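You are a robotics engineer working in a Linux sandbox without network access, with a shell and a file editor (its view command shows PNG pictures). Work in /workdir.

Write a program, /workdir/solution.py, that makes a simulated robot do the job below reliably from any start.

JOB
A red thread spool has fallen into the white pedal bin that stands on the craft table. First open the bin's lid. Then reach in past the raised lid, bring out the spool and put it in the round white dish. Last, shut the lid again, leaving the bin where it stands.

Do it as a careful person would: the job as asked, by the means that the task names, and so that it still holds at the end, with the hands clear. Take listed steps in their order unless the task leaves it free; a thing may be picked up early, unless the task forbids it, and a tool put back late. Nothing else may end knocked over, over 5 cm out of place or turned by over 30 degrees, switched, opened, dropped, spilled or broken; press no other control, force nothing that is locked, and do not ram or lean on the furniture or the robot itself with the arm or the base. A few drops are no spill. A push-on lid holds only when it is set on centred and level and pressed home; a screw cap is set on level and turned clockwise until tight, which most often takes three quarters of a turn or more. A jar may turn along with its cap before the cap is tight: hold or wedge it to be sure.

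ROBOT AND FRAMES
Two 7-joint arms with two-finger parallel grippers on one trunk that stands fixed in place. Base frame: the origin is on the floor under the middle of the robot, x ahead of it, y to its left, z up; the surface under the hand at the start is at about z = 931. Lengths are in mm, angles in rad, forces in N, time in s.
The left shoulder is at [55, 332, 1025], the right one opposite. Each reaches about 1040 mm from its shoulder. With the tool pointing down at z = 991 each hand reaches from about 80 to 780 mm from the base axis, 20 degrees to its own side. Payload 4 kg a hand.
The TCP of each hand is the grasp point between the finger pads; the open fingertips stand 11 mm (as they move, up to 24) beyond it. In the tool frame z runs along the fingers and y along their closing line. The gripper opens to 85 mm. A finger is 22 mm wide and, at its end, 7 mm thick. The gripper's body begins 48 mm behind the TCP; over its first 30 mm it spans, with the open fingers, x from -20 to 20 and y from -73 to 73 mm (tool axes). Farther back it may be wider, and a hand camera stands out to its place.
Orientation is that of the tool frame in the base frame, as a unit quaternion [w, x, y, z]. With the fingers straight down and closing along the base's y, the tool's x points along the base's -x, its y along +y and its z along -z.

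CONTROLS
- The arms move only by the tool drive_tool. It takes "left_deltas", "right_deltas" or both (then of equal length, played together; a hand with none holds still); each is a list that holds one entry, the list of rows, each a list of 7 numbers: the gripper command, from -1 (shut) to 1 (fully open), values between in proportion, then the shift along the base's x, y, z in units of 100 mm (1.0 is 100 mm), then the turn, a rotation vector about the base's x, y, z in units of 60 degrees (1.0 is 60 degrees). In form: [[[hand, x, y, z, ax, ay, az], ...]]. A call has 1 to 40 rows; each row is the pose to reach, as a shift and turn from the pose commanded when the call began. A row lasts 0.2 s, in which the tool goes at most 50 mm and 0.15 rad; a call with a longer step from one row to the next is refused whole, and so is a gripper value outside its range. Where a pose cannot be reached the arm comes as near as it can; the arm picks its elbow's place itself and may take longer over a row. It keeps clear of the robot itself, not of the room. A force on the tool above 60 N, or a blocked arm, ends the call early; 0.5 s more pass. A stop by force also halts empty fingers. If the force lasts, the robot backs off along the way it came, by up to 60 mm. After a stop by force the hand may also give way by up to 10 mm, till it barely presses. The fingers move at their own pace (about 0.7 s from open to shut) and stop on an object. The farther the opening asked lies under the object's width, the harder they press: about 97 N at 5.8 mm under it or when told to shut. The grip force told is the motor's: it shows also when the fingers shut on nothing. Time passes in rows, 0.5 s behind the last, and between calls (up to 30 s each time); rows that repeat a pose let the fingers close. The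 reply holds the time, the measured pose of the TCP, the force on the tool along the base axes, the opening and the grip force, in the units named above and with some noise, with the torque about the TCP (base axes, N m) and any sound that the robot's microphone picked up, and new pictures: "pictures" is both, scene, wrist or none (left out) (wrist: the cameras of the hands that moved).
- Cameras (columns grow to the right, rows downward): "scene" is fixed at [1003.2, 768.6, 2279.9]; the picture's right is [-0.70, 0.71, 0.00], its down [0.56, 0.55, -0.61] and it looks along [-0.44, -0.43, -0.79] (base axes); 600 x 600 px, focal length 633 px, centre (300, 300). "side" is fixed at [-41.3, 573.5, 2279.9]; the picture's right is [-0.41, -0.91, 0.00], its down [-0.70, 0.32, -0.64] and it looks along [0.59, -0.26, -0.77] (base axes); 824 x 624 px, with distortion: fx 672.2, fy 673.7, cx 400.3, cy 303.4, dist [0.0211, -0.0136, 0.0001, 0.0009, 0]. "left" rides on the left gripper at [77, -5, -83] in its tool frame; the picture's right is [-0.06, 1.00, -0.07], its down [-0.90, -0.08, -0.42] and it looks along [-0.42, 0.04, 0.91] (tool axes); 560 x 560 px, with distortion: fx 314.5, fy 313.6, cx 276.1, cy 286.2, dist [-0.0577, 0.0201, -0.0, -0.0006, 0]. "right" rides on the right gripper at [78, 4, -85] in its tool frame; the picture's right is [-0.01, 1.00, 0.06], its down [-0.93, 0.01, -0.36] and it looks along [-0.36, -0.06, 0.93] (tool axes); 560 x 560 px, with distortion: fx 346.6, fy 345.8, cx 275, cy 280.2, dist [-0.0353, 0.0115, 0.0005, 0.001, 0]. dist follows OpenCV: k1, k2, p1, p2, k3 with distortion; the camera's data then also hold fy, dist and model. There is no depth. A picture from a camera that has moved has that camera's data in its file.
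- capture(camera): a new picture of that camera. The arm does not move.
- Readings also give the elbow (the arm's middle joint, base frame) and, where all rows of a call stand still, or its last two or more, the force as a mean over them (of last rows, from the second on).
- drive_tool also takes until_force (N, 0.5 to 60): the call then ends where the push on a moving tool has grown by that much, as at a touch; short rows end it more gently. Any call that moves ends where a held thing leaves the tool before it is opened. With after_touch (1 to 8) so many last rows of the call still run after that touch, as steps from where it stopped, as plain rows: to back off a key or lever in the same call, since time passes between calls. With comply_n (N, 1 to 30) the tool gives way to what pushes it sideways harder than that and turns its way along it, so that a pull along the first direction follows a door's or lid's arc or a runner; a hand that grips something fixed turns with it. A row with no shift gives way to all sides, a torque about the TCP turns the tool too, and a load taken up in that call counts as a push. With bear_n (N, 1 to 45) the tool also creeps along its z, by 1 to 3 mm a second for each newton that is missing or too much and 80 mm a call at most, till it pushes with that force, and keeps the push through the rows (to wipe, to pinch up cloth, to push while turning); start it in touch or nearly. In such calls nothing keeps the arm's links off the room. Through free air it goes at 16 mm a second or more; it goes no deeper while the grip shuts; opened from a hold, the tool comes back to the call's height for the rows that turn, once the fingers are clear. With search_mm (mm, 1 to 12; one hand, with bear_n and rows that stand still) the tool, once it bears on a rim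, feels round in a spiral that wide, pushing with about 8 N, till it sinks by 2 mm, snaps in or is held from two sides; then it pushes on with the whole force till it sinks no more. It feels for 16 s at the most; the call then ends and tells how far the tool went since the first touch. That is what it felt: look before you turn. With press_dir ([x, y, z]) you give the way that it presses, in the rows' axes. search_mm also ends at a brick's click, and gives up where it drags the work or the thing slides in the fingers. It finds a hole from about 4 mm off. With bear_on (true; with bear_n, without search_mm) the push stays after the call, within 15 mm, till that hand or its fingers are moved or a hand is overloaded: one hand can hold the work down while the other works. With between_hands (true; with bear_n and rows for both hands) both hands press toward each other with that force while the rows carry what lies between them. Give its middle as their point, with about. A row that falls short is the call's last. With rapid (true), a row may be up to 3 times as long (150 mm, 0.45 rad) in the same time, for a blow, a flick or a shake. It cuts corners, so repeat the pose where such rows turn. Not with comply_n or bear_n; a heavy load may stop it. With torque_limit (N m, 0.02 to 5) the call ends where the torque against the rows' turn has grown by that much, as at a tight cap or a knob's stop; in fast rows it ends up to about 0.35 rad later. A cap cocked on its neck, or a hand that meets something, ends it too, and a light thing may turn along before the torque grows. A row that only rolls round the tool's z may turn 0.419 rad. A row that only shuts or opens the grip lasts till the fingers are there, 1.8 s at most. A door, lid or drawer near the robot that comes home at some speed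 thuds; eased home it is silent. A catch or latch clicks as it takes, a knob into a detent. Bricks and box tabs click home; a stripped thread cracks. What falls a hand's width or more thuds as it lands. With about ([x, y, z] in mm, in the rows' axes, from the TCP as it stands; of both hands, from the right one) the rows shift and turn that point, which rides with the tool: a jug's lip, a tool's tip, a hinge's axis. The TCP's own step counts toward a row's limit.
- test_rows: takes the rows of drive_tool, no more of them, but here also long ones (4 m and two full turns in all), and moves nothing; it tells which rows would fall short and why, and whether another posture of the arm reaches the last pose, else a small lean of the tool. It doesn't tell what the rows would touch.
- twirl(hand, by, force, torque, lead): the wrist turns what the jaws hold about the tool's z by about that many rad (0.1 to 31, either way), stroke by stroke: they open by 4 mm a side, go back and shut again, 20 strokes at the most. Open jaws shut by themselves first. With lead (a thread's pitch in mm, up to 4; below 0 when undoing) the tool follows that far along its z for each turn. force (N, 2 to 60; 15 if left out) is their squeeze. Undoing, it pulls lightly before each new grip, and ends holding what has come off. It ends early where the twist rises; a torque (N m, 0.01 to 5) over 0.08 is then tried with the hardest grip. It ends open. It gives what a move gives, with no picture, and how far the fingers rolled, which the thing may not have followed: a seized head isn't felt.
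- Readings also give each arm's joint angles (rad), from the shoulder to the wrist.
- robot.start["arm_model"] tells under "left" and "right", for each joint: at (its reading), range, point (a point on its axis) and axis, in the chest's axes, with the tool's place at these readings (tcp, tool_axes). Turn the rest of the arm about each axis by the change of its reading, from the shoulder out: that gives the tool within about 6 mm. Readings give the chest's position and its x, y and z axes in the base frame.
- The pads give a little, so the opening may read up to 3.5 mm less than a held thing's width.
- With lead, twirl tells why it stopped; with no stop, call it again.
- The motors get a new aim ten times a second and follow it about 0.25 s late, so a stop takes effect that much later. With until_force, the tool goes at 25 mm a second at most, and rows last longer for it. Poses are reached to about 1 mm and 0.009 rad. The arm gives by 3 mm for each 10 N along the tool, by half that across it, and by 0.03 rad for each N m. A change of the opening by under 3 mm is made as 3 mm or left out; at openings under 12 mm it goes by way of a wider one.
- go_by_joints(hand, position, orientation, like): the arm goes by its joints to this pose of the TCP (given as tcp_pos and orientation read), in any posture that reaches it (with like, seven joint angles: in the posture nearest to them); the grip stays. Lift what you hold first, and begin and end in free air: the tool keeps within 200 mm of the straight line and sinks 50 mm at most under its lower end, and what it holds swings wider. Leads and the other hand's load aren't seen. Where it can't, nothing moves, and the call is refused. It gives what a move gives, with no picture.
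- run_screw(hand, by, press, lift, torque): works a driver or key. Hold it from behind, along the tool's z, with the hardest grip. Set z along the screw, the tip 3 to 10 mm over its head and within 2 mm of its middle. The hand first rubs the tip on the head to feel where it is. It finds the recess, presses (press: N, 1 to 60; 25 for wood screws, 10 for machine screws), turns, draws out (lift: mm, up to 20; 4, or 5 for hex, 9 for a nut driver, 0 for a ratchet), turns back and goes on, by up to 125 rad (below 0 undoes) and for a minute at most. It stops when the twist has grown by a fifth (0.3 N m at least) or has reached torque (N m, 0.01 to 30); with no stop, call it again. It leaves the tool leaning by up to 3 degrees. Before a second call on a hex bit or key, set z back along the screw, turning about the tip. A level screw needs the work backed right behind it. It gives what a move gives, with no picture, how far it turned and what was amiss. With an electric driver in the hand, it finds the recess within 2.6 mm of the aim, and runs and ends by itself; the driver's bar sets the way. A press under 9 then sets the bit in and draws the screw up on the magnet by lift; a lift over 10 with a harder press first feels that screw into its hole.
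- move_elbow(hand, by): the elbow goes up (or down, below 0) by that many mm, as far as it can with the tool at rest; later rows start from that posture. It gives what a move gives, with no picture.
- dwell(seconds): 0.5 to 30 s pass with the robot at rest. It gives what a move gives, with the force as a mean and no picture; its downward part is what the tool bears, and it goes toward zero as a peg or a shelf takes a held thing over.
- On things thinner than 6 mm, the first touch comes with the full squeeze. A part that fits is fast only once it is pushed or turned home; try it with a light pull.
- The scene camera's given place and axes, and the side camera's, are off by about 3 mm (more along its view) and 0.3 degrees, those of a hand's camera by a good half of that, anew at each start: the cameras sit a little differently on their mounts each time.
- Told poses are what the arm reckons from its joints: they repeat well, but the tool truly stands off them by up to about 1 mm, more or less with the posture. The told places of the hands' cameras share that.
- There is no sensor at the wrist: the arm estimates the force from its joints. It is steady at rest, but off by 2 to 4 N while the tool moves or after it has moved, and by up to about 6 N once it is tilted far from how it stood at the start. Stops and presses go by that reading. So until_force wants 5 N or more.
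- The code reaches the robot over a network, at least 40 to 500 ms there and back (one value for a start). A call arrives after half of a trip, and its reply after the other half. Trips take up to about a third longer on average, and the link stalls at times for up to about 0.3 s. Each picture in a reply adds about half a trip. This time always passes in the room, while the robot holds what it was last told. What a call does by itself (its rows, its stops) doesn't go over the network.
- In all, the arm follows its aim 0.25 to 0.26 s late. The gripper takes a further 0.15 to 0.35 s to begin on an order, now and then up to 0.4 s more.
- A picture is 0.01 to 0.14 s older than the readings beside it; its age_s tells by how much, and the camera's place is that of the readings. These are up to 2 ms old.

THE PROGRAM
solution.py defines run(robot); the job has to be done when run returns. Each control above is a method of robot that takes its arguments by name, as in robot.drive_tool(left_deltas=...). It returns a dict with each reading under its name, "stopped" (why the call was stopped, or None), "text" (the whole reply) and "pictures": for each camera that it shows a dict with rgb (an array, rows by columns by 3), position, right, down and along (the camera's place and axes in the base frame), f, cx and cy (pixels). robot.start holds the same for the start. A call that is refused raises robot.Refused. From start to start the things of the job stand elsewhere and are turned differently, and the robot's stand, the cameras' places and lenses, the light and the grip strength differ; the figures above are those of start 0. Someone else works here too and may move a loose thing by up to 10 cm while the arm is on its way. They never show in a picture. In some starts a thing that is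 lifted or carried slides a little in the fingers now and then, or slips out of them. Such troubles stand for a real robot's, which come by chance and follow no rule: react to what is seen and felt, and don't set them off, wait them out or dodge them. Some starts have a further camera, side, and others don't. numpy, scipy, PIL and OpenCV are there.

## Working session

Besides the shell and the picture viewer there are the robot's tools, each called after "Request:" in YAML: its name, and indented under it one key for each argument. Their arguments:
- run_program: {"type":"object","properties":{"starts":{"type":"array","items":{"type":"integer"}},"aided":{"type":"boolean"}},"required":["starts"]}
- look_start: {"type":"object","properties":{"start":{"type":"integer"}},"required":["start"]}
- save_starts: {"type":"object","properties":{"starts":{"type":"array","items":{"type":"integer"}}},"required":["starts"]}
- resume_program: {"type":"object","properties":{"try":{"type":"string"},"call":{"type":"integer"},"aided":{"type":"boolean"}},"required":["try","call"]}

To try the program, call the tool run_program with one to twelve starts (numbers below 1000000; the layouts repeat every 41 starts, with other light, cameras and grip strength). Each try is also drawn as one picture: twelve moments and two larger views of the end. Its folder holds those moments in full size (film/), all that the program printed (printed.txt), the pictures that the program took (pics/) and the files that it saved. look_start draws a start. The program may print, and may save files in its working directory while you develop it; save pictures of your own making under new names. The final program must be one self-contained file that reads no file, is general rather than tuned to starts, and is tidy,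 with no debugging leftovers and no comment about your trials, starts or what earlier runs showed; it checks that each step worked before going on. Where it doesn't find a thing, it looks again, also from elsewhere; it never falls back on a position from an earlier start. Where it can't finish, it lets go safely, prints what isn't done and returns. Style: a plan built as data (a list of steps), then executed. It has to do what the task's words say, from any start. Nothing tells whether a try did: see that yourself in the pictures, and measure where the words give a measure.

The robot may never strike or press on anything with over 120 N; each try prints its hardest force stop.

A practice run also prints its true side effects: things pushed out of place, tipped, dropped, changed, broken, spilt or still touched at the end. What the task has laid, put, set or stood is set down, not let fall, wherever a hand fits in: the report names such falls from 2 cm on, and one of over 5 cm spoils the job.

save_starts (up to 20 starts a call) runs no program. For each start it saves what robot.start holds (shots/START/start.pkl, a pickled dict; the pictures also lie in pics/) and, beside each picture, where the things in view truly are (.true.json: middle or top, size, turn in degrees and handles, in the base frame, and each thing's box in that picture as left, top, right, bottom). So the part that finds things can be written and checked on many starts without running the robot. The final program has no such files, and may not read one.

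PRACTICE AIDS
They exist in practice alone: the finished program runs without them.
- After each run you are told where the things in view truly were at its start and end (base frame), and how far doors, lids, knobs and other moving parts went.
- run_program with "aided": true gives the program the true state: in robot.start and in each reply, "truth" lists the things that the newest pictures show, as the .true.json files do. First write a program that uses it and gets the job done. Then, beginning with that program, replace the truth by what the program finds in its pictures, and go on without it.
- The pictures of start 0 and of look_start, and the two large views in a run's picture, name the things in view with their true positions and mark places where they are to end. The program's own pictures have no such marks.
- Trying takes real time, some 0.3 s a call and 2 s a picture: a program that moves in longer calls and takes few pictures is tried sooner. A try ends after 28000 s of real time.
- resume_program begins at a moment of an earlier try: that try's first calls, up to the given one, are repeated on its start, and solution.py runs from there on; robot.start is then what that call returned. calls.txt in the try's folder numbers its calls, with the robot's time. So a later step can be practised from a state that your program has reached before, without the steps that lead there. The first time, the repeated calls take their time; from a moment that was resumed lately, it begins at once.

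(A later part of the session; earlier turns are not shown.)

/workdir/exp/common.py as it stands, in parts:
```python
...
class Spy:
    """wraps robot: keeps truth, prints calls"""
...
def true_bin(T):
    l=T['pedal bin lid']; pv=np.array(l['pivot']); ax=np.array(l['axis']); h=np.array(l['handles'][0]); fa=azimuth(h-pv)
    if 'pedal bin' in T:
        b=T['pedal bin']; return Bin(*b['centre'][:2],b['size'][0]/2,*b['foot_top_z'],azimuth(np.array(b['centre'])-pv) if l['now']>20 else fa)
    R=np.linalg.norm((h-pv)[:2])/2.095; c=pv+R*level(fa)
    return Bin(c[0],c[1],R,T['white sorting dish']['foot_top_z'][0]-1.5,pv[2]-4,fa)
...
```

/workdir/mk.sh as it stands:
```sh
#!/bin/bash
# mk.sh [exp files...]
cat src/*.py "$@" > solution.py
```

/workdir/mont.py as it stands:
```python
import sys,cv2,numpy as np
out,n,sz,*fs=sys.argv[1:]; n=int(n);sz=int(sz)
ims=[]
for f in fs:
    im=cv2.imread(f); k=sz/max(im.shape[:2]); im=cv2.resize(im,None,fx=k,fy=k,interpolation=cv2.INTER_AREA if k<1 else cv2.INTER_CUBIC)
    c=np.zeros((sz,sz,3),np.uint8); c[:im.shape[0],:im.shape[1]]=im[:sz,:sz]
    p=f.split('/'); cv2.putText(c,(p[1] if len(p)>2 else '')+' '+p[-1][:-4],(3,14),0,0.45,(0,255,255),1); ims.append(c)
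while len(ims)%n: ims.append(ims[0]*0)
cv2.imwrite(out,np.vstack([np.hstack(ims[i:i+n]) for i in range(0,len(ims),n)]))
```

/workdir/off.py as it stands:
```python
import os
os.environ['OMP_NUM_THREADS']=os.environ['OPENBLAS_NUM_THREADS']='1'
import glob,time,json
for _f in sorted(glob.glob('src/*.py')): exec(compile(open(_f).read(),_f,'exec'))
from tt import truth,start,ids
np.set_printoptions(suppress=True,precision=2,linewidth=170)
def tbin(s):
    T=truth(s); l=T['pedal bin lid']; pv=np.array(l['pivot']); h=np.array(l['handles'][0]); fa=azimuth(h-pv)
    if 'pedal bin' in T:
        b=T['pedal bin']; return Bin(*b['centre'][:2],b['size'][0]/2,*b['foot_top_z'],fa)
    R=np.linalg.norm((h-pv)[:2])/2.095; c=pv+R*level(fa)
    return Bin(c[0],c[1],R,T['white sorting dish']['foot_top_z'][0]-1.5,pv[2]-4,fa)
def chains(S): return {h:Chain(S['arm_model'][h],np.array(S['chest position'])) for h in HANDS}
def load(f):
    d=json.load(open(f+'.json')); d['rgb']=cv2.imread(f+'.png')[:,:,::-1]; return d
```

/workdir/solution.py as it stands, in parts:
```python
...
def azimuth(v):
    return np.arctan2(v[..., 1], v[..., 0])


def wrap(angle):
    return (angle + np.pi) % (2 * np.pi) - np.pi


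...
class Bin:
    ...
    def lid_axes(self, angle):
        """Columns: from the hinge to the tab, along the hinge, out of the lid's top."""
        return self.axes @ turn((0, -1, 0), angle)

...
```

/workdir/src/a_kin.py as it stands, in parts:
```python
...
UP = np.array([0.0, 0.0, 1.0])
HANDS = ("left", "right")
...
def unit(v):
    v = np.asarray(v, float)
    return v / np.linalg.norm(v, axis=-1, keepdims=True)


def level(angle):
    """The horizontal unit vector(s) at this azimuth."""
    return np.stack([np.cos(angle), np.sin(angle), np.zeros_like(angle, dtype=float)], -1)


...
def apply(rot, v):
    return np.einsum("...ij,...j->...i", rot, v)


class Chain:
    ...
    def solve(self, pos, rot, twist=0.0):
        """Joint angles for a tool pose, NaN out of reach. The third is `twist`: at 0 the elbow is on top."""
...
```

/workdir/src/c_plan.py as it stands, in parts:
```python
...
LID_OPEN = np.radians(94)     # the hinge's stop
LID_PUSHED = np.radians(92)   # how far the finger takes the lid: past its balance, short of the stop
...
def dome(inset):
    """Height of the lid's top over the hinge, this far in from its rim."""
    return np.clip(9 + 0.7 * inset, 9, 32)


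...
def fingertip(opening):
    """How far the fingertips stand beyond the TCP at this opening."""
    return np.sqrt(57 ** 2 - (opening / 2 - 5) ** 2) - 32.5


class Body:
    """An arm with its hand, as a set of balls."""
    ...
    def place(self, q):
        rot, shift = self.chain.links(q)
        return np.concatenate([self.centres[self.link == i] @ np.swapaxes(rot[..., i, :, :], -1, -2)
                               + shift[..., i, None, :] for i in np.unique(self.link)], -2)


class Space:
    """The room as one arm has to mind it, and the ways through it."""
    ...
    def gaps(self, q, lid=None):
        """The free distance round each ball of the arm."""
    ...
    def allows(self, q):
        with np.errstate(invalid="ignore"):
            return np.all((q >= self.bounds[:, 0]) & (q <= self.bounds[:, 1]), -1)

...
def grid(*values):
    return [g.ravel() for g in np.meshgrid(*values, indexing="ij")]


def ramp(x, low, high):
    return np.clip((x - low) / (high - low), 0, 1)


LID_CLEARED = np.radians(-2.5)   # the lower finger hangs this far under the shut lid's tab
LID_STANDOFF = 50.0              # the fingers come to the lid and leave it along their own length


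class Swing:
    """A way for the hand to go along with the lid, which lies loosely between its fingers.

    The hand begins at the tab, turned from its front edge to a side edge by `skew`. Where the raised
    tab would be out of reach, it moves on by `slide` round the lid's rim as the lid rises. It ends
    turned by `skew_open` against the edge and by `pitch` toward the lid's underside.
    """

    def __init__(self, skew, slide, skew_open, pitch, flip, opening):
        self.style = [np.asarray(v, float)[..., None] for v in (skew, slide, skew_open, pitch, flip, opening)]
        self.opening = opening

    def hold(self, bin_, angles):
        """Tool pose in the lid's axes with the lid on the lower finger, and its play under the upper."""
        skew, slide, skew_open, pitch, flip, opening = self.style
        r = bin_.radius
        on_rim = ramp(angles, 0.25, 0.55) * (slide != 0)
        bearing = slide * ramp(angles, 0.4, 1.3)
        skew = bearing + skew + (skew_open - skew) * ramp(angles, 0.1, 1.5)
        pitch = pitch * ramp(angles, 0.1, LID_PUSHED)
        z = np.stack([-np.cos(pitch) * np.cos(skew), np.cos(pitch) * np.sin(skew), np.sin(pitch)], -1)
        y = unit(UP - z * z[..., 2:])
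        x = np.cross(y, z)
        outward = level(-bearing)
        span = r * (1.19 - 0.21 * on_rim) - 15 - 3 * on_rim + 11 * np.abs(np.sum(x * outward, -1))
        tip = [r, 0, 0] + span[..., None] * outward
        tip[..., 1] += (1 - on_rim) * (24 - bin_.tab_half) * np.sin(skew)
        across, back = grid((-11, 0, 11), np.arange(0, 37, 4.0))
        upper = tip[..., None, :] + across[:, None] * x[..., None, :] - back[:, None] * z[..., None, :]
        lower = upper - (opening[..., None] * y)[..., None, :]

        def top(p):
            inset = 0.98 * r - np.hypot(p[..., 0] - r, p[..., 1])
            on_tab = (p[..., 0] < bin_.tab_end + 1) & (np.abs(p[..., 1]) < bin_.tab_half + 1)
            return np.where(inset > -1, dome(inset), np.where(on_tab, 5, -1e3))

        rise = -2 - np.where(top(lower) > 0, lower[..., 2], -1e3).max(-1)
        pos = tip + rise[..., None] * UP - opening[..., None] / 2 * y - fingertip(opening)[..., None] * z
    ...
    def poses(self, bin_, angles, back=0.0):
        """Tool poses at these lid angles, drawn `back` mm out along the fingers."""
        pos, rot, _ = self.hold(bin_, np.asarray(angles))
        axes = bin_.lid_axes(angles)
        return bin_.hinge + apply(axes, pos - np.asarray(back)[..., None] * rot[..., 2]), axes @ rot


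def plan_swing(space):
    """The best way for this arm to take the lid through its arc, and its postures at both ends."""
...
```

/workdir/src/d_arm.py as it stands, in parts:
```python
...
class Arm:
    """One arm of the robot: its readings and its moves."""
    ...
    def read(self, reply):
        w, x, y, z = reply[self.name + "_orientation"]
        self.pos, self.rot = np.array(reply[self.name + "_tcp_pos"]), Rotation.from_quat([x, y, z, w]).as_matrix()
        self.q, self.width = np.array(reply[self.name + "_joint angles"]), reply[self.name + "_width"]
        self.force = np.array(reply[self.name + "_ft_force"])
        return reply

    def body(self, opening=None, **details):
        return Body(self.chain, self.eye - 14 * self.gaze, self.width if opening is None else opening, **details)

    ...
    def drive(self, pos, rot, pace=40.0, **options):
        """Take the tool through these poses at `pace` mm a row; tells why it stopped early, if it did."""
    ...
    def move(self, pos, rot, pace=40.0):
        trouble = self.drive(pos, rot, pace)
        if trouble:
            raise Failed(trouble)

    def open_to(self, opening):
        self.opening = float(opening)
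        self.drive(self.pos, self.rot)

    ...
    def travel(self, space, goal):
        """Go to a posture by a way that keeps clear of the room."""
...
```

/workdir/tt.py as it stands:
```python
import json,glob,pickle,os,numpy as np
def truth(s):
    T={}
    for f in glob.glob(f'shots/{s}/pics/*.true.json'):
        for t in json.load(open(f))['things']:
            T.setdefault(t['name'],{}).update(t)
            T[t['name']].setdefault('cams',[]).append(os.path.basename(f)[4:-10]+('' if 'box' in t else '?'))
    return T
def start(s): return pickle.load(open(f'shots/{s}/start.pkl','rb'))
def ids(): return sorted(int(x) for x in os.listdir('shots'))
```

Request:
run_program:
  starts: [1,4,21]
  aided: true

```text
start 1: the program ran to its end; ended at 18 s after 4 calls; force stops 0; side effects: none; picture: runs/013_start1/film.png
truly, at the start (base frame, mm): pedal bin lid middle [624.0, 270.0, 1217.0], turned to -0.0 degrees (shut 0.0, open 94.0); white sorting dish middle [945.0, 64.0, 866.0], turned -95.0 degrees; pedal middle [493.0, 173.0, 886.0], turned to 0.0 degrees (shut 0.0, open 6.0); pedal bin middle [625.0, 271.0, 1023.0], turned -53.0 degrees
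truly, at the end (base frame, mm): pedal bin lid middle [624.0, 270.0, 1217.0], turned to -0.0 degrees (shut 0.0, open 94.0); white sorting dish middle [945.0, 64.0, 866.0], turned -95.0 degrees; pedal middle [493.0, 173.0, 886.0], turned to 0.0 degrees (shut 0.0, open 6.0); pedal bin middle [625.0, 271.0, 1023.0], turned -53.0 degrees
truly, parts that move: pedal bin lid turns from 0 (shut) to 94 (open) degrees: -0 at the start, -0 to -0 on the way, -0 at the end; pedal turns from 0 (shut) to 6 (open) degrees: 0 at the start, 0 to 0 on the way, 0 at the end
vantage right [ 0.8   0.06 -0.    1.44 -0.15  0.61  0.14]
1 go_by r  t 7.0 [ 462.  124. 1314.] F [-0.5, 1.7, 1.0] w 85.2 q [ 0.8   0.06  0.    1.43 -0.14  0.61  0.12]  
vantage left [ 1.38 -0.7   0.    2.    1.16  1.35 -1.21]
3 go_by l  t 18.3 [ 355.  255. 1333.] F [-1.3, 2.2, -3.9] w 85.2 q [ 1.29 -0.7  -0.01  2.    1.12  1.28 -1.18]  
no swing

start 4: the program ran to its end; ended at 88 s after 25 calls; force stops 0; side effects: bin was pushed out of place; picture: runs/013_start4/film.png
truly, at the start (base frame, mm): pedal bin lid middle [667.0, 104.0, 1338.0], turned to -0.0 degrees (shut 0.0, open 94.0); white sorting dish middle [915.0, -142.0, 983.0], turned -22.0 degrees; pedal bin middle [667.0, 105.0, 1142.0], turned -31.0 degrees; pedal middle [589.0, -23.0, 1004.0], turned to -0.0 degrees (shut 0.0, open 6.0)
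truly, at the end (base frame, mm): pedal bin lid middle [688.0, 152.0, 1338.0], turned to -0.0 degrees (shut 0.0, open 94.0); thread spool middle [689.0, 153.0, 1010.0], turned -96.0 degrees; white sorting dish middle [915.0, -142.0, 983.0], turned -22.0 degrees; pedal middle [601.0, 31.0, 1004.0], turned to -0.0 degrees (shut 0.0, open 6.0); pedal bin middle [689.0, 153.0, 1142.0], turned -36.0 degrees
truly, parts that move: pedal bin lid turns from 0 (shut) to 94 (open) degrees: -0 at the start, -0 to 76.7 on the way, -0 at the end; pedal turns from 0 (shut) to 6 (open) degrees: -0 at the start, -0 to -0 on the way, -0 at the end
[-0.04  0.02 -0.    1.41 -1.22  1.12  1.27]
1 go_by r  t 6.0 [ 497.  -65. 1395.] F [0.2, 0.1, -2.3] w 85.3 q [ 0.18 -0.02  0.15  1.42 -1.1   1.17  1.32]  
2 go_by r  t 7.3 [ 539.  -87. 1413.] F [0.3, 0.0, -2.8] w 85.3 q [ 0.14  0.02  0.19  1.41 -1.22  1.13  1.27]  
vantage left [ 1.2  -0.06  0.    1.49  1.23  1.25 -1.32]
4 go_by l  t 19.6 [ 459.   61. 1407.] F [0.4, 1.3, -0.4] w 85.3 q [ 1.24 -0.07  0.04  1.49  1.23  1.25 -1.31]  
swing [1.4, 0.7, 0.52, 0.7, 1.0, 76.0] [ 0.87 -0.07 -0.    1.97  2.11  0.59  2.56] [0.56 0.17 0.25 0.76 0.53 1.06 2.87]
6 drive l 1 t 22.3 [ 459.   61. 1407.] F [0.4, 1.3, -0.4] w 76.3 q [ 1.24 -0.07  0.04  1.49  1.23  1.25 -1.31]  
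7 go_by l  t 34.5 [ 517.    9. 1343.] F [0.4, 3.6, -0.2] w 76.3 q [ 0.93 -0.07  0.04  1.97  2.1   0.6   2.5 ]  
8 go_by l  t 35.7 [ 519.   12. 1347.] F [0.2, 3.8, -0.6] w 76.3 q [ 0.92 -0.08  0.04  1.97  2.1   0.59  2.57]  
10 drive l 6 t 38.3 [ 566.   -7. 1347.] F [-0.4, 4.8, 2.4] w 76.3 q [0.88 0.03 0.08 1.86 2.2  0.52 2.48]  
11 drive l 31 t 46.0 [ 695.  263. 1528.] F [0.5, 2.6, -0.1] w 76.3 q [0.45 0.26 0.22 0.69 0.44 1.01 2.92]  
12 drive l 5 t 47.8 [ 649.  255. 1541.] F [-0.9, 2.9, 0.6] w 76.3 q [0.55 0.17 0.22 0.76 0.55 1.06 2.85]  
LID 76.7 moved [ 0.    0.    0.    0.    0.   -0.02] q [-0.02  0.   -0.03  0.    0.02  0.   -0.01]
lookin [ 0.63  0.36  0.    0.49  0.38  1.69 -0.46]
16 go_by l  t 53.6 [ 610.  224. 1552.] F [1.3, 2.3, 0.7] w 76.3 q [0.58 0.16 0.15 0.64 0.53 1.23 1.93]  
17 go_by l  t 61.5 [ 565.  102. 1387.] F [0.2, 2.4, 1.0] w 76.3 q [ 0.64  0.36  0.04  0.49  0.36  1.7  -0.45]  
SPOOL {'name': 'thread spool', 'centre': [689.0, 153.0, 1010.0], 'size': [28.0, 28.0, 43.0], 'yaw': -96.0, 'tilt': 0, 'foot_top_z': [988.0, 1032.0]} rel [-52.43  -6.28  46.  ] 125.0 355.0
19 go_by l  t 72.0 [ 630.  257. 1563.] F [0.9, 1.2, 0.5] w 76.3 q [0.49 0.14 0.12 0.72 0.59 1.1  2.6 ]  
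20 go_by l  t 73.7 [ 650.  256. 1541.] F [-0.7, 3.1, -0.9] w 76.3 q [0.53 0.17 0.2  0.75 0.56 1.07 2.86]  
21 drive l 5 t 75.4 [ 696.  263. 1526.] F [-1.0, 2.6, 0.0] w 76.3 q [0.44 0.25 0.19 0.72 0.47 0.99 2.9 ]  
22 drive l 28 t 81.9 [ 570.   -0. 1391.] F [1.4, 3.9, 1.2] w 76.3 q [ 0.78  0.   -0.01  1.73  1.88  0.46  2.68]  ['heard: thud']
23 drive l 12 t 85.1 [ 566.   -7. 1347.] F [-1.1, 3.3, 0.4] w 76.3 q [ 0.78  0.03 -0.02  1.86  2.2   0.52  2.49]  
24 drive l 6 t 87.1 [ 519.   12. 1346.] F [-0.2, 3.6, -0.8] w 76.3 q [ 0.8  -0.07 -0.06  1.97  2.14  0.59  2.54]  
LID -0.0 moved [22.   48.    0.    0.    0.   -0.08]

start 21: the program ran to its end; ended at 13 s after 5 calls; force stops 0; side effects: none; picture: runs/013_start21/film.png
truly, at the start (base frame, mm): pedal bin lid middle [517.0, 510.0, 1378.0], turned to -0.0 degrees (shut 0.0, open 94.0); white sorting dish middle [902.0, 181.0, 990.0], turned 18.0 degrees; hello stamp middle [610.0, -385.0, 984.0], turned -94.0 degrees; brown powdered gift tag middle [624.0, -445.0, 971.0], turned -89.0 degrees; thanks stamp middle [672.0, -375.0, 984.0], turned -87.0 degrees; grey powdered gift tag middle [628.0, -497.0, 971.0], turned -93.0 degrees; pedal bin middle [517.0, 511.0, 1165.0], turned -14.0 degrees; black ink pad lid middle [770.0, -365.0, 989.0], turned -102.0 degrees; black ink pad middle [770.0, -365.0, 982.0], turned -102.0 degrees; pedal middle [481.0, 361.0, 1015.0], turned to -0.0 degrees (shut 0.0, open 6.0); watercolour card middle [763.0, -473.0, 972.0], turned -91.0 degrees; clear piercing ruler middle [763.0, -175.0, 976.0], turned -165.0 degrees
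truly, at the end (base frame, mm): pedal bin lid middle [517.0, 510.0, 1378.0], turned to -0.0 degrees (shut 0.0, open 94.0); white sorting dish middle [902.0, 181.0, 990.0], turned 18.0 degrees; pedal middle [481.0, 361.0, 1015.0], turned to -0.0 degrees (shut 0.0, open 6.0)
truly, parts that move: pedal bin lid turns from 0 (shut) to 94 (open) degrees: -0 at the start, -0 to -0 on the way, -0 at the end; pedal turns from 0 (shut) to 6 (open) degrees: -0 at the start, -0 to -0 on the way, -0 at the end
vantage right [ 0.7   0.6  -0.    0.34 -0.73  1.23  0.61]
1 go_by r  t 5.6 [ 471.  275. 1444.] F [0.6, -2.0, -5.1] w 85.0 q [ 0.71  0.6   0.04  0.35 -0.76  1.22  0.62]  
vantage left [ 0.75 -0.41  0.    1.25  0.99  1.63 -0.74]
3 go_by l  t 9.8 [ 299.  527. 1376.] F [0.1, 0.1, -0.2] w 85.0 q [ 0.06 -0.31  0.03  1.32  0.71  1.68 -1.14]  
4 go_by l  t 12.2 [ 357.  404. 1480.] F [2.0, 0.5, 0.3] w 85.0 q [ 0.68 -0.4  -0.02  1.25  0.95  1.61 -0.72]  
no swing
```

View /workdir/runs/013_start4/film.png

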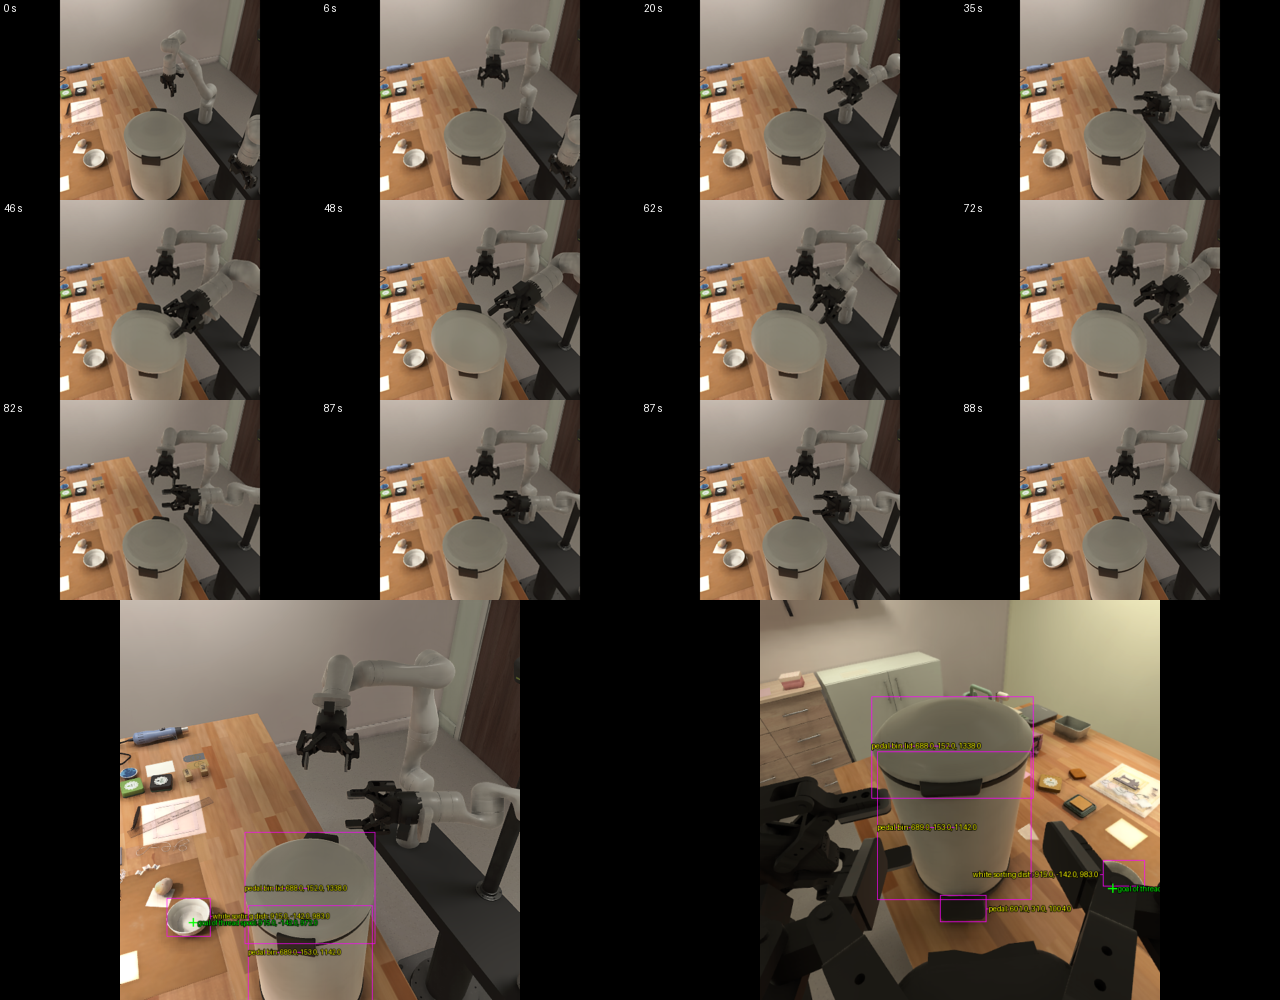

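```bash
cd /workdir && ls runs/013_start4/pics/*.png && python mont.py pics/m.png 4 420 $(ls runs/013_start4/pics/*.png | tail -n +5)
```

```text
runs/013_start4/pics/000_left.png
runs/013_start4/pics/000_right.png
runs/013_start4/pics/000_scene.png
runs/013_start4/pics/000_side.png
runs/013_start4/pics/004_right.png
runs/013_start4/pics/007_left.png
runs/013_start4/pics/012_left.png
runs/013_start4/pics/017_scene.png
runs/013_start4/pics/018_right.png
runs/013_start4/pics/019_left.png
runs/013_start4/pics/024_left.png
runs/013_start4/pics/034_scene.png
```

View /workdir/pics/m.png

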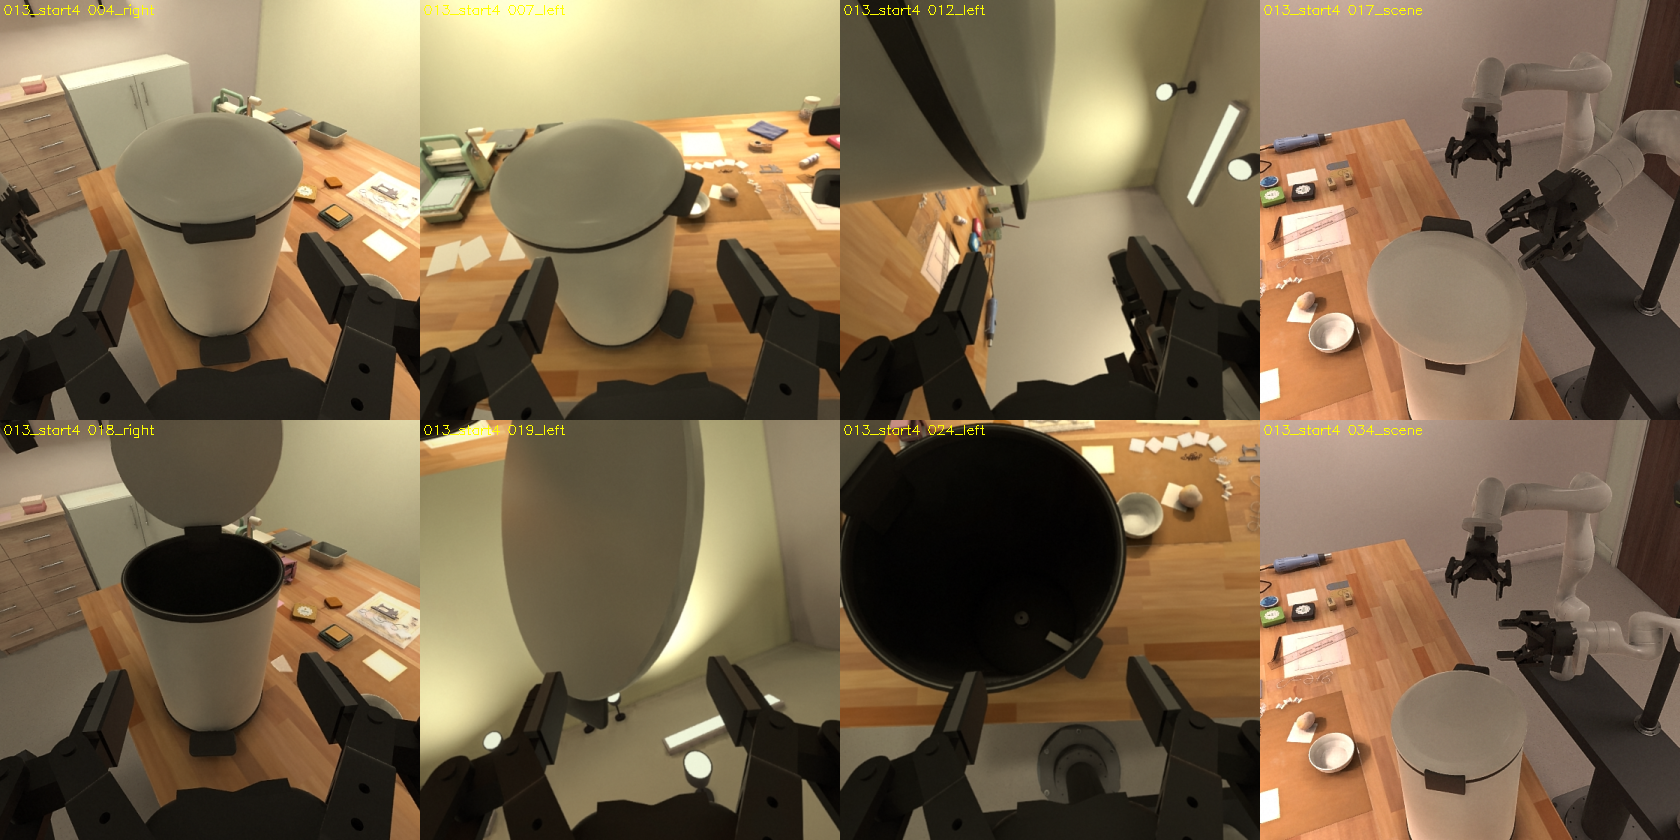

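```bash
cd /workdir && cat > exp/e2.py <<'EOF'

def run(robot):
    robot=Spy(robot,False); T=robot.T
    arms=[Arm(robot,h) for h in HANDS]
    B=true_bin(T)
    arm,other=sorted(arms,key=lambda a:np.linalg.norm((a.chain.shoulder-B.mouth)[:2]))
    def space(a,lid,hollow=False,clutter=60,**k):
        o=arms[1-arms.index(a)]; b=o.body()
        return Space(a.body(**k),B,lid,(b.place(o.q),b.radii),hollow,clutter)
    plan=plan_swing(space(arm,0,clutter=0,opening=70,fingers=False))
    if plan is None: print('no swing'); return
    swing,q0,q1=plan
    print('swing',[float(np.round(v[0],2)) for v in swing.style],q0,q1)
    arm.open_to(swing.opening)
    arm.travel(space(arm,0),q0)
    arm.move(*swing.poses(B,[LID_CLEARED]),10)
    pv=np.array(T['pedal bin lid']['pivot'])
    A=np.linspace(LID_CLEARED,LID_PUSHED,40)
    for i in range(1,40,3):
        arm.drive(*swing.poses(B,A[i:i+3]),13,pictures='both')
        l=T['pedal bin lid']
        print(np.degrees(A[i+2]).round(1),l['now'],(np.array(l['pivot'])-pv)@B.axes,arm.force@B.axes,arm.width)
EOF
./mk.sh exp/common.py exp/e2.py
```

```text
(no output)
```

Request:
run_program:
  starts: [4]
  aided: true

```text
start 4: the program ran to its end; ended at 36 s after 16 calls; force stops 0; side effects: the hand isn't clear of bin lid; picture: runs/014_start4/film.png
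truly, at the start (base frame, mm): pedal bin lid middle [667.0, 104.0, 1338.0], turned to -0.0 degrees (shut 0.0, open 94.0); white sorting dish middle [915.0, -142.0, 983.0], turned -22.0 degrees; pedal bin middle [667.0, 105.0, 1142.0], turned -31.0 degrees; pedal middle [589.0, -23.0, 1004.0], turned to -0.0 degrees (shut 0.0, open 6.0)
truly, at the end (base frame, mm): pedal bin lid middle [741.0, 227.0, 1449.0], turned to 91.1 degrees (shut 0.0, open 94.0); white sorting dish middle [915.0, -142.0, 983.0], turned -22.0 degrees; pedal middle [589.0, -23.0, 1004.0], turned to -0.0 degrees (shut 0.0, open 6.0)
truly, parts that move: pedal bin lid turns from 0 (shut) to 94 (open) degrees: -0 at the start, -0 to 91.1 on the way, 91.1 at the end; pedal turns from 0 (shut) to 6 (open) degrees: -0 at the start, -0 to -0 on the way, -0 at the end
swing [0.87, 0.0, 1.57, 0.0, -1.0, 36.0] [ 1.22  0.31 -0.    1.61  1.67  1.39 -0.33] [-0.32  0.22 -0.01  0.83 -1.16  0.97  0.89]
4.8 3.8 [0. 0. 0.] [-1.21 -2.62 -1.9 ] 36.5
12.0 11.3 [0. 0. 0.] [-0.5  -1.48 -1.6 ] 36.5
19.3 18.4 [0. 0. 0.] [-1.66 -0.55 -2.8 ] 36.5
26.6 25.6 [0. 0. 0.] [-0.7 -2.3 -1.3] 36.5
33.8 32.9 [0. 0. 0.] [-2.83 -1.5  -1.3 ] 36.5
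41.1 40.1 [0. 0. 0.] [-1.38 -1.2   0.7 ] 36.5
48.4 47.4 [0. 0. 0.] [-1.01 -1.79 -0.2 ] 36.5
55.7 54.7 [0. 0. 0.] [-2.83 -2.08  1.4 ] 36.5
62.9 61.8 [0. 0. 0.] [-1.81 -1.46  0.2 ] 36.5
70.2 69.1 [0. 0. 0.] [-2.45 -0.79  0.8 ] 36.5
77.5 76.5 [0. 0. 0.] [-2.28 -2.21  0.  ] 36.5
84.7 83.6 [0. 0. 0.] [-3.33 -1.45 -0.9 ] 36.5
92.0 91.1 [0. 0. 0.] [-4.29 -1.8   0.2 ] 36.5
```

```bash
cd /workdir && sed -e 's/^    swing,q0,q1=plan/    swing,q0,q1=Swing(1.4,0.7,0.52,0.7,1,76),np.array([0.87,-0.07,0,1.97,2.11,0.59,2.56]),0/' exp/e2.py > exp/e2b.py && ./mk.sh exp/common.py exp/e2b.py
```

```text
(no output)
```

Request:
run_program:
  starts: [4]
  aided: true

```text
start 4: the program ran to its end; ended at 35 s after 18 calls; force stops 0; side effects: bin was pushed out of place; the hand isn't clear of bin lid; picture: runs/015_start4/film.png
truly, at the start (base frame, mm): pedal bin lid middle [667.0, 104.0, 1338.0], turned to -0.0 degrees (shut 0.0, open 94.0); white sorting dish middle [915.0, -142.0, 983.0], turned -22.0 degrees; pedal bin middle [667.0, 105.0, 1142.0], turned -31.0 degrees; pedal middle [589.0, -23.0, 1004.0], turned to -0.0 degrees (shut 0.0, open 6.0)
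truly, at the end (base frame, mm): pedal bin lid middle [754.0, 243.0, 1450.0], turned to 76.6 degrees (shut 0.0, open 94.0); white sorting dish middle [915.0, -142.0, 983.0], turned -22.0 degrees
truly, parts that move: pedal bin lid turns from 0 (shut) to 94 (open) degrees: -0 at the start, -0 to 76.6 on the way, 76.6 at the end; pedal turns from 0 (shut) to 6 (open) degrees: -0 at the start, -0 to -0 on the way, -0 at the end
swing [1.4, 0.7, 0.52, 0.7, 1.0, 76.0] [ 0.87 -0.07  0.    1.97  2.11  0.59  2.56] 0
4.8 4.0 [0. 0. 0.] [-2.49 -1.29  0.  ] 76.3
12.0 10.9 [0. 0. 0.] [-2.5  -4.34 -1.2 ] 76.3
19.3 18.4 [0. 0. 0.] [ 0.71 -3.08  0.  ] 76.3
26.6 23.8 [-18.35  -0.67   0.  ] [ 0.3  -0.87 -1.  ] 76.3
33.8 29.4 [-28.3    0.27   0.  ] [ 0.21 -2.45 -0.5 ] 76.3
41.1 34.8 [-36.88   0.89   0.  ] [ 0.41 -0.1   0.2 ] 76.3
48.4 40.3 [-44.09   1.17   0.  ] [ 0.54 -1.08  1.7 ] 76.3
55.7 45.0 [-53.19   2.64   0.  ] [-1.09 -2.43 -0.8 ] 76.3
62.9 51.2 [-53.19   2.64   0.  ] [-0.58 -2.11  0.4 ] 76.3
70.2 57.6 [-53.19   2.64   0.  ] [-1.18 -0.95  0.9 ] 76.3
77.5 63.5 [-53.19   2.64   0.  ] [-0.44 -1.2  -0.1 ] 76.3
84.7 69.6 [-53.19   2.64   0.  ] [-1.31 -1.5  -0.6 ] 76.3
92.0 76.5 [-53.19   2.64   0.  ] [-0.78 -1.41 -0.9 ] 76.3
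```

```bash
cd /workdir
python -c "
from off import *
for s in range(30):
    B=tbin(s); C=chains(start(s)); tab=B.hinge+B.lid_axes(LID_PUSHED)@[B.tab_end-15,0,0]
    print(s,B.params[:5].round(),np.degrees(B.facing).round(),[int(np.linalg.norm(tab-C[h].shoulder)) for h in HANDS],[int(np.degrees(wrap(B.facing+np.pi-azimuth(B.mouth-C[h].shoulder)))) for h in HANDS])
"
```

```text
0 [ 527.  543.  140.  931. 1309.] -121.0 [866, 1279] [34, -2]
1 [ 625.  271.  138.  847. 1199.] -143.0 [826, 1075] [42, -9]
2 [ 602.  437.  126.  874. 1216.] -99.0 [764, 1156] [69, 25]
3 [ 654. -133.  125.  797. 1137.] -146.0 [887, 843] [72, 15]
4 [ 667.  105.  125.  964. 1319.] -121.0 [883, 1034] [78, 22]
5 [ 602.  301.  118.  781. 1080.] -133.0 [700, 1004] [49, -2]
6 [ 615.  312.  118.  811. 1144.] -122.0 [727, 1040] [59, 8]
7 [ 621.  325.  124.  871. 1216.] -107.0 [759, 1083] [73, 23]
8 [ 598.  364.  122.  858. 1208.] -123.0 [765, 1101] [53, 4]
9 [ 667. -236.  115.  788. 1086.] 177.0 [975, 795] [40, -11]
10 [ 608.  327.  126.  872. 1215.] -115.0 [766, 1087] [65, 15]
11 [ 590.  359.  129.  940. 1300.] -109.0 [809, 1140] [67, 18]
12 [ 626.  298.  112.  810. 1131.] -107.0 [695, 1013] [75, 24]
13 [ 438.  693.  130.  997. 1359.] -132.0 [900, 1365] [4, -21]
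14 [ 691. -234.  114.  784. 1093.] -167.0 [972, 820] [54, 4]
15 [ 559.  375.  130.  810. 1139.] -124.0 [713, 1074] [50, 0]
16 [ 380.  657.  134.  938. 1312.] -113.0 [821, 1309] [21, -5]
17 [ 604.  409.  118.  876. 1241.] -120.0 [787, 1141] [51, 6]
18 [ 712. -112.  124.  855. 1203.] -148.0 [956, 927] [66, 13]
19 [ 634.  282.  122.  950. 1295.] -137.0 [851, 1103] [48, -3]
20 [ 560.  487.  138.  930. 1304.] -134.0 [869, 1240] [28, -12]
21 [ 517.  511.  128.  971. 1358.] -104.0 [838, 1246] [54, 14]
22 [ 699. -200.  126.  906. 1282.] 174.0 [1081, 941] [33, -17]
23 [ 565.  372.  136.  852. 1180.] -138.0 [770, 1101] [37, -12]
24 [ 526.  641.  138.  972. 1343.] -127.0 [930, 1366] [19, -10]
25 [ 679.  313.  126.  771. 1074.] -128.0 [773, 1073] [53, 5]
26 [ 532.  563.  124. 1007. 1376.] -124.0 [890, 1296] [29, -6]
27 [ 636.  334.  116.  776. 1071.] -129.0 [721, 1043] [50, 2]
28 [ 607.  444.  114.  780. 1105.] -132.0 [733, 1114] [36, -6]
29 [ 558.  415.  124.  784. 1098.] -110.0 [670, 1077] [60, 13]
```

```bash
cd /workdir && python - <<'EOF'
import re
s=open('src/c_plan.py').read()
i=s.index('LID_CLEARED =')
s=s[:i]+'''LID_STANDOFF = 50.0   # the fingers come to the lid and leave it along their own length


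class Swing:
    """A way for the hand to go along with the lid, which lies loosely between its fingers.

    The fingers are at the tab or, with a `bearing`, that far round the lid's rim. From shut to open
    the hand's angle to that edge goes from `skew` to `skew_open`, and it comes to point at the lid's
    underside by `pitch`. The finger that moves the lid stays at one spot of it, for the bin slides
    easily: the lower finger to open, the upper one to shut.
    """

    def __init__(self, shutting, bearing, skew, skew_open, pitch, flip, opening):
        self.style = [np.asarray(v, float)[..., None] for v in (bearing, skew, skew_open, pitch, flip, opening)]
        self.shutting, self.opening = shutting, opening

    def hold(self, bin_, angles):
        """Tool pose in the lid's axes with the lid on the lower finger, and its play under the upper."""
        bearing, skew, skew_open, pitch, flip, opening = self.style
        r, at_tab = bin_.radius, bearing == 0
        skew = bearing + skew + (skew_open - skew) * ramp(angles, 0.1, 1.5)
        pitch = pitch * ramp(angles, 0.1, LID_OPEN)
        z = np.stack([-np.cos(pitch) * np.cos(skew), np.cos(pitch) * np.sin(skew), np.sin(pitch)], -1)
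        y = unit(UP - z * z[..., 2:])
        x = np.cross(y, z)
        outward, jaws = level(-bearing), opening[..., None] * y
        span = np.where(at_tab, 1.19 * r - 15, 0.98 * r - 18) + 11 * np.abs(np.sum(x * outward, -1))
        tip = [r, 0, 0] + span[..., None] * outward + (0 if self.shutting else jaws)
        across, back = grid((-11, 0, 11), np.arange(0, 37, 4.0))
        upper = tip[..., None, :] + across[:, None] * x[..., None, :] - back[:, None] * z[..., None, :]
        lower = upper - jaws[..., None, :]

        def top(p):
            inset = 0.98 * r - np.hypot(p[..., 0] - r, p[..., 1])
            on_tab = (p[..., 0] < bin_.tab_end + 1) & (np.abs(p[..., 1]) < bin_.tab_half + 1)
            return np.where(inset > -1, dome(inset), np.where(on_tab, 5, -1e3))

        rise = -np.where(top(lower) > 0, lower[..., 2], -1e3).max(-1)
        pos = tip + rise[..., None] * UP - jaws / 2 - fingertip(opening)[..., None] * z
        rot = np.stack([flip[..., None] * x, flip[..., None] * y, z], -1)
        return pos, rot, (upper[..., 2] - top(upper)).min(-1) + rise
'''
open('/tmp/c_new.py','w').write(s)
EOF
cat > t1.py <<'EOF'
from off import *
exec(open('/tmp/c_new.py').read())
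def poses(sw,bin_,angles,back=0.):
    pos, rot, _ = sw.hold(bin_, np.asarray(angles)); axes = bin_.lid_axes(angles)
    return bin_.hinge + apply(axes, pos - np.asarray(back)[..., None] * rot[..., 2]), axes @ rot
for s in range(30):
    B=tbin(s); C=chains(start(s)); h=min(HANDS,key=lambda h:np.linalg.norm((C[h].shoulder-B.mouth)[:2])); c=C[h]
    out=[]
    sp=Space(Body(c,(84,0,-96),50,fingers=False),B,LID_OPEN,(np.array([[0,0,-1000.]]),np.array([1.])))
    for pitch in range(0,81,8):
        sk,fl,tw=grid(np.radians(np.arange(-100,101,10)),(-1,1),(-.5,0,.5))
        q=c.solve(*poses(Swing(True,0,0,sk,np.radians(pitch)+0*sk,fl,40+0*sk),B,np.array([LID_OPEN])),tw[:,None])[:,0]
        ok=sp.allows(q); n=(sp.gaps(q[ok]).min(-1)>8).sum() if ok.any() else 0
        out.append(int(n))
    print(s,out)
EOF
python t1.py
```

```text
0 [0, 0, 0, 2, 4, 12, 12, 14, 11, 16, 21]
1 [0, 0, 2, 11, 16, 22, 20, 19, 29, 54, 120]
2 [15, 13, 12, 21, 13, 12, 31, 33, 34, 39, 51]
3 [0, 0, 0, 2, 10, 18, 30, 54, 104, 100, 83]
4 [3, 3, 2, 4, 8, 12, 12, 3, 0, 0, 0]
5 [21, 27, 24, 35, 46, 42, 40, 71, 118, 118, 119]
6 [21, 20, 24, 29, 32, 20, 25, 48, 66, 119, 118]
7 [15, 14, 18, 16, 10, 23, 32, 33, 35, 36, 39]
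8 [9, 8, 12, 23, 28, 24, 17, 26, 48, 84, 120]
9 [0, 0, 0, 6, 16, 42, 72, 126, 116, 78, 38]
10 [9, 13, 12, 23, 18, 10, 28, 32, 37, 43, 71]
11 [3, 7, 6, 11, 9, 12, 21, 23, 24, 18, 0]
12 [27, 27, 31, 21, 20, 41, 43, 49, 56, 68, 104]
13 [0, 0, 0, 0, 0, 0, 0, 0, 0, 4, 3]
14 [0, 0, 0, 0, 4, 30, 60, 126, 126, 98, 16]
15 [15, 13, 18, 29, 40, 39, 36, 53, 120, 120, 119]
16 [0, 0, 0, 2, 4, 12, 18, 18, 36, 53, 119]
17 [3, 9, 6, 17, 22, 20, 18, 21, 37, 60, 119]
18 [0, 0, 0, 0, 0, 0, 6, 12, 16, 30, 116]
19 [0, 0, 2, 6, 16, 14, 8, 14, 21, 23, 24]
20 [0, 0, 0, 0, 4, 6, 12, 18, 13, 18, 36]
21 [0, 0, 2, 6, 10, 11, 12, 15, 17, 12, 0]
22 [0, 0, 0, 0, 0, 0, 0, 6, 5, 4, 6]
23 [0, 3, 5, 17, 22, 30, 34, 42, 69, 119, 118]
24 [0, 0, 0, 0, 0, 0, 0, 0, 0, 0, 0]
25 [15, 13, 18, 29, 30, 24, 22, 36, 59, 120, 120]
26 [0, 0, 0, 0, 0, 6, 6, 4, 4, 6, 0]
27 [21, 21, 25, 35, 46, 38, 31, 54, 119, 119, 119]
28 [9, 15, 20, 29, 40, 48, 58, 99, 92, 111, 120]
29 [27, 26, 30, 35, 43, 30, 37, 71, 105, 118, 118]
```

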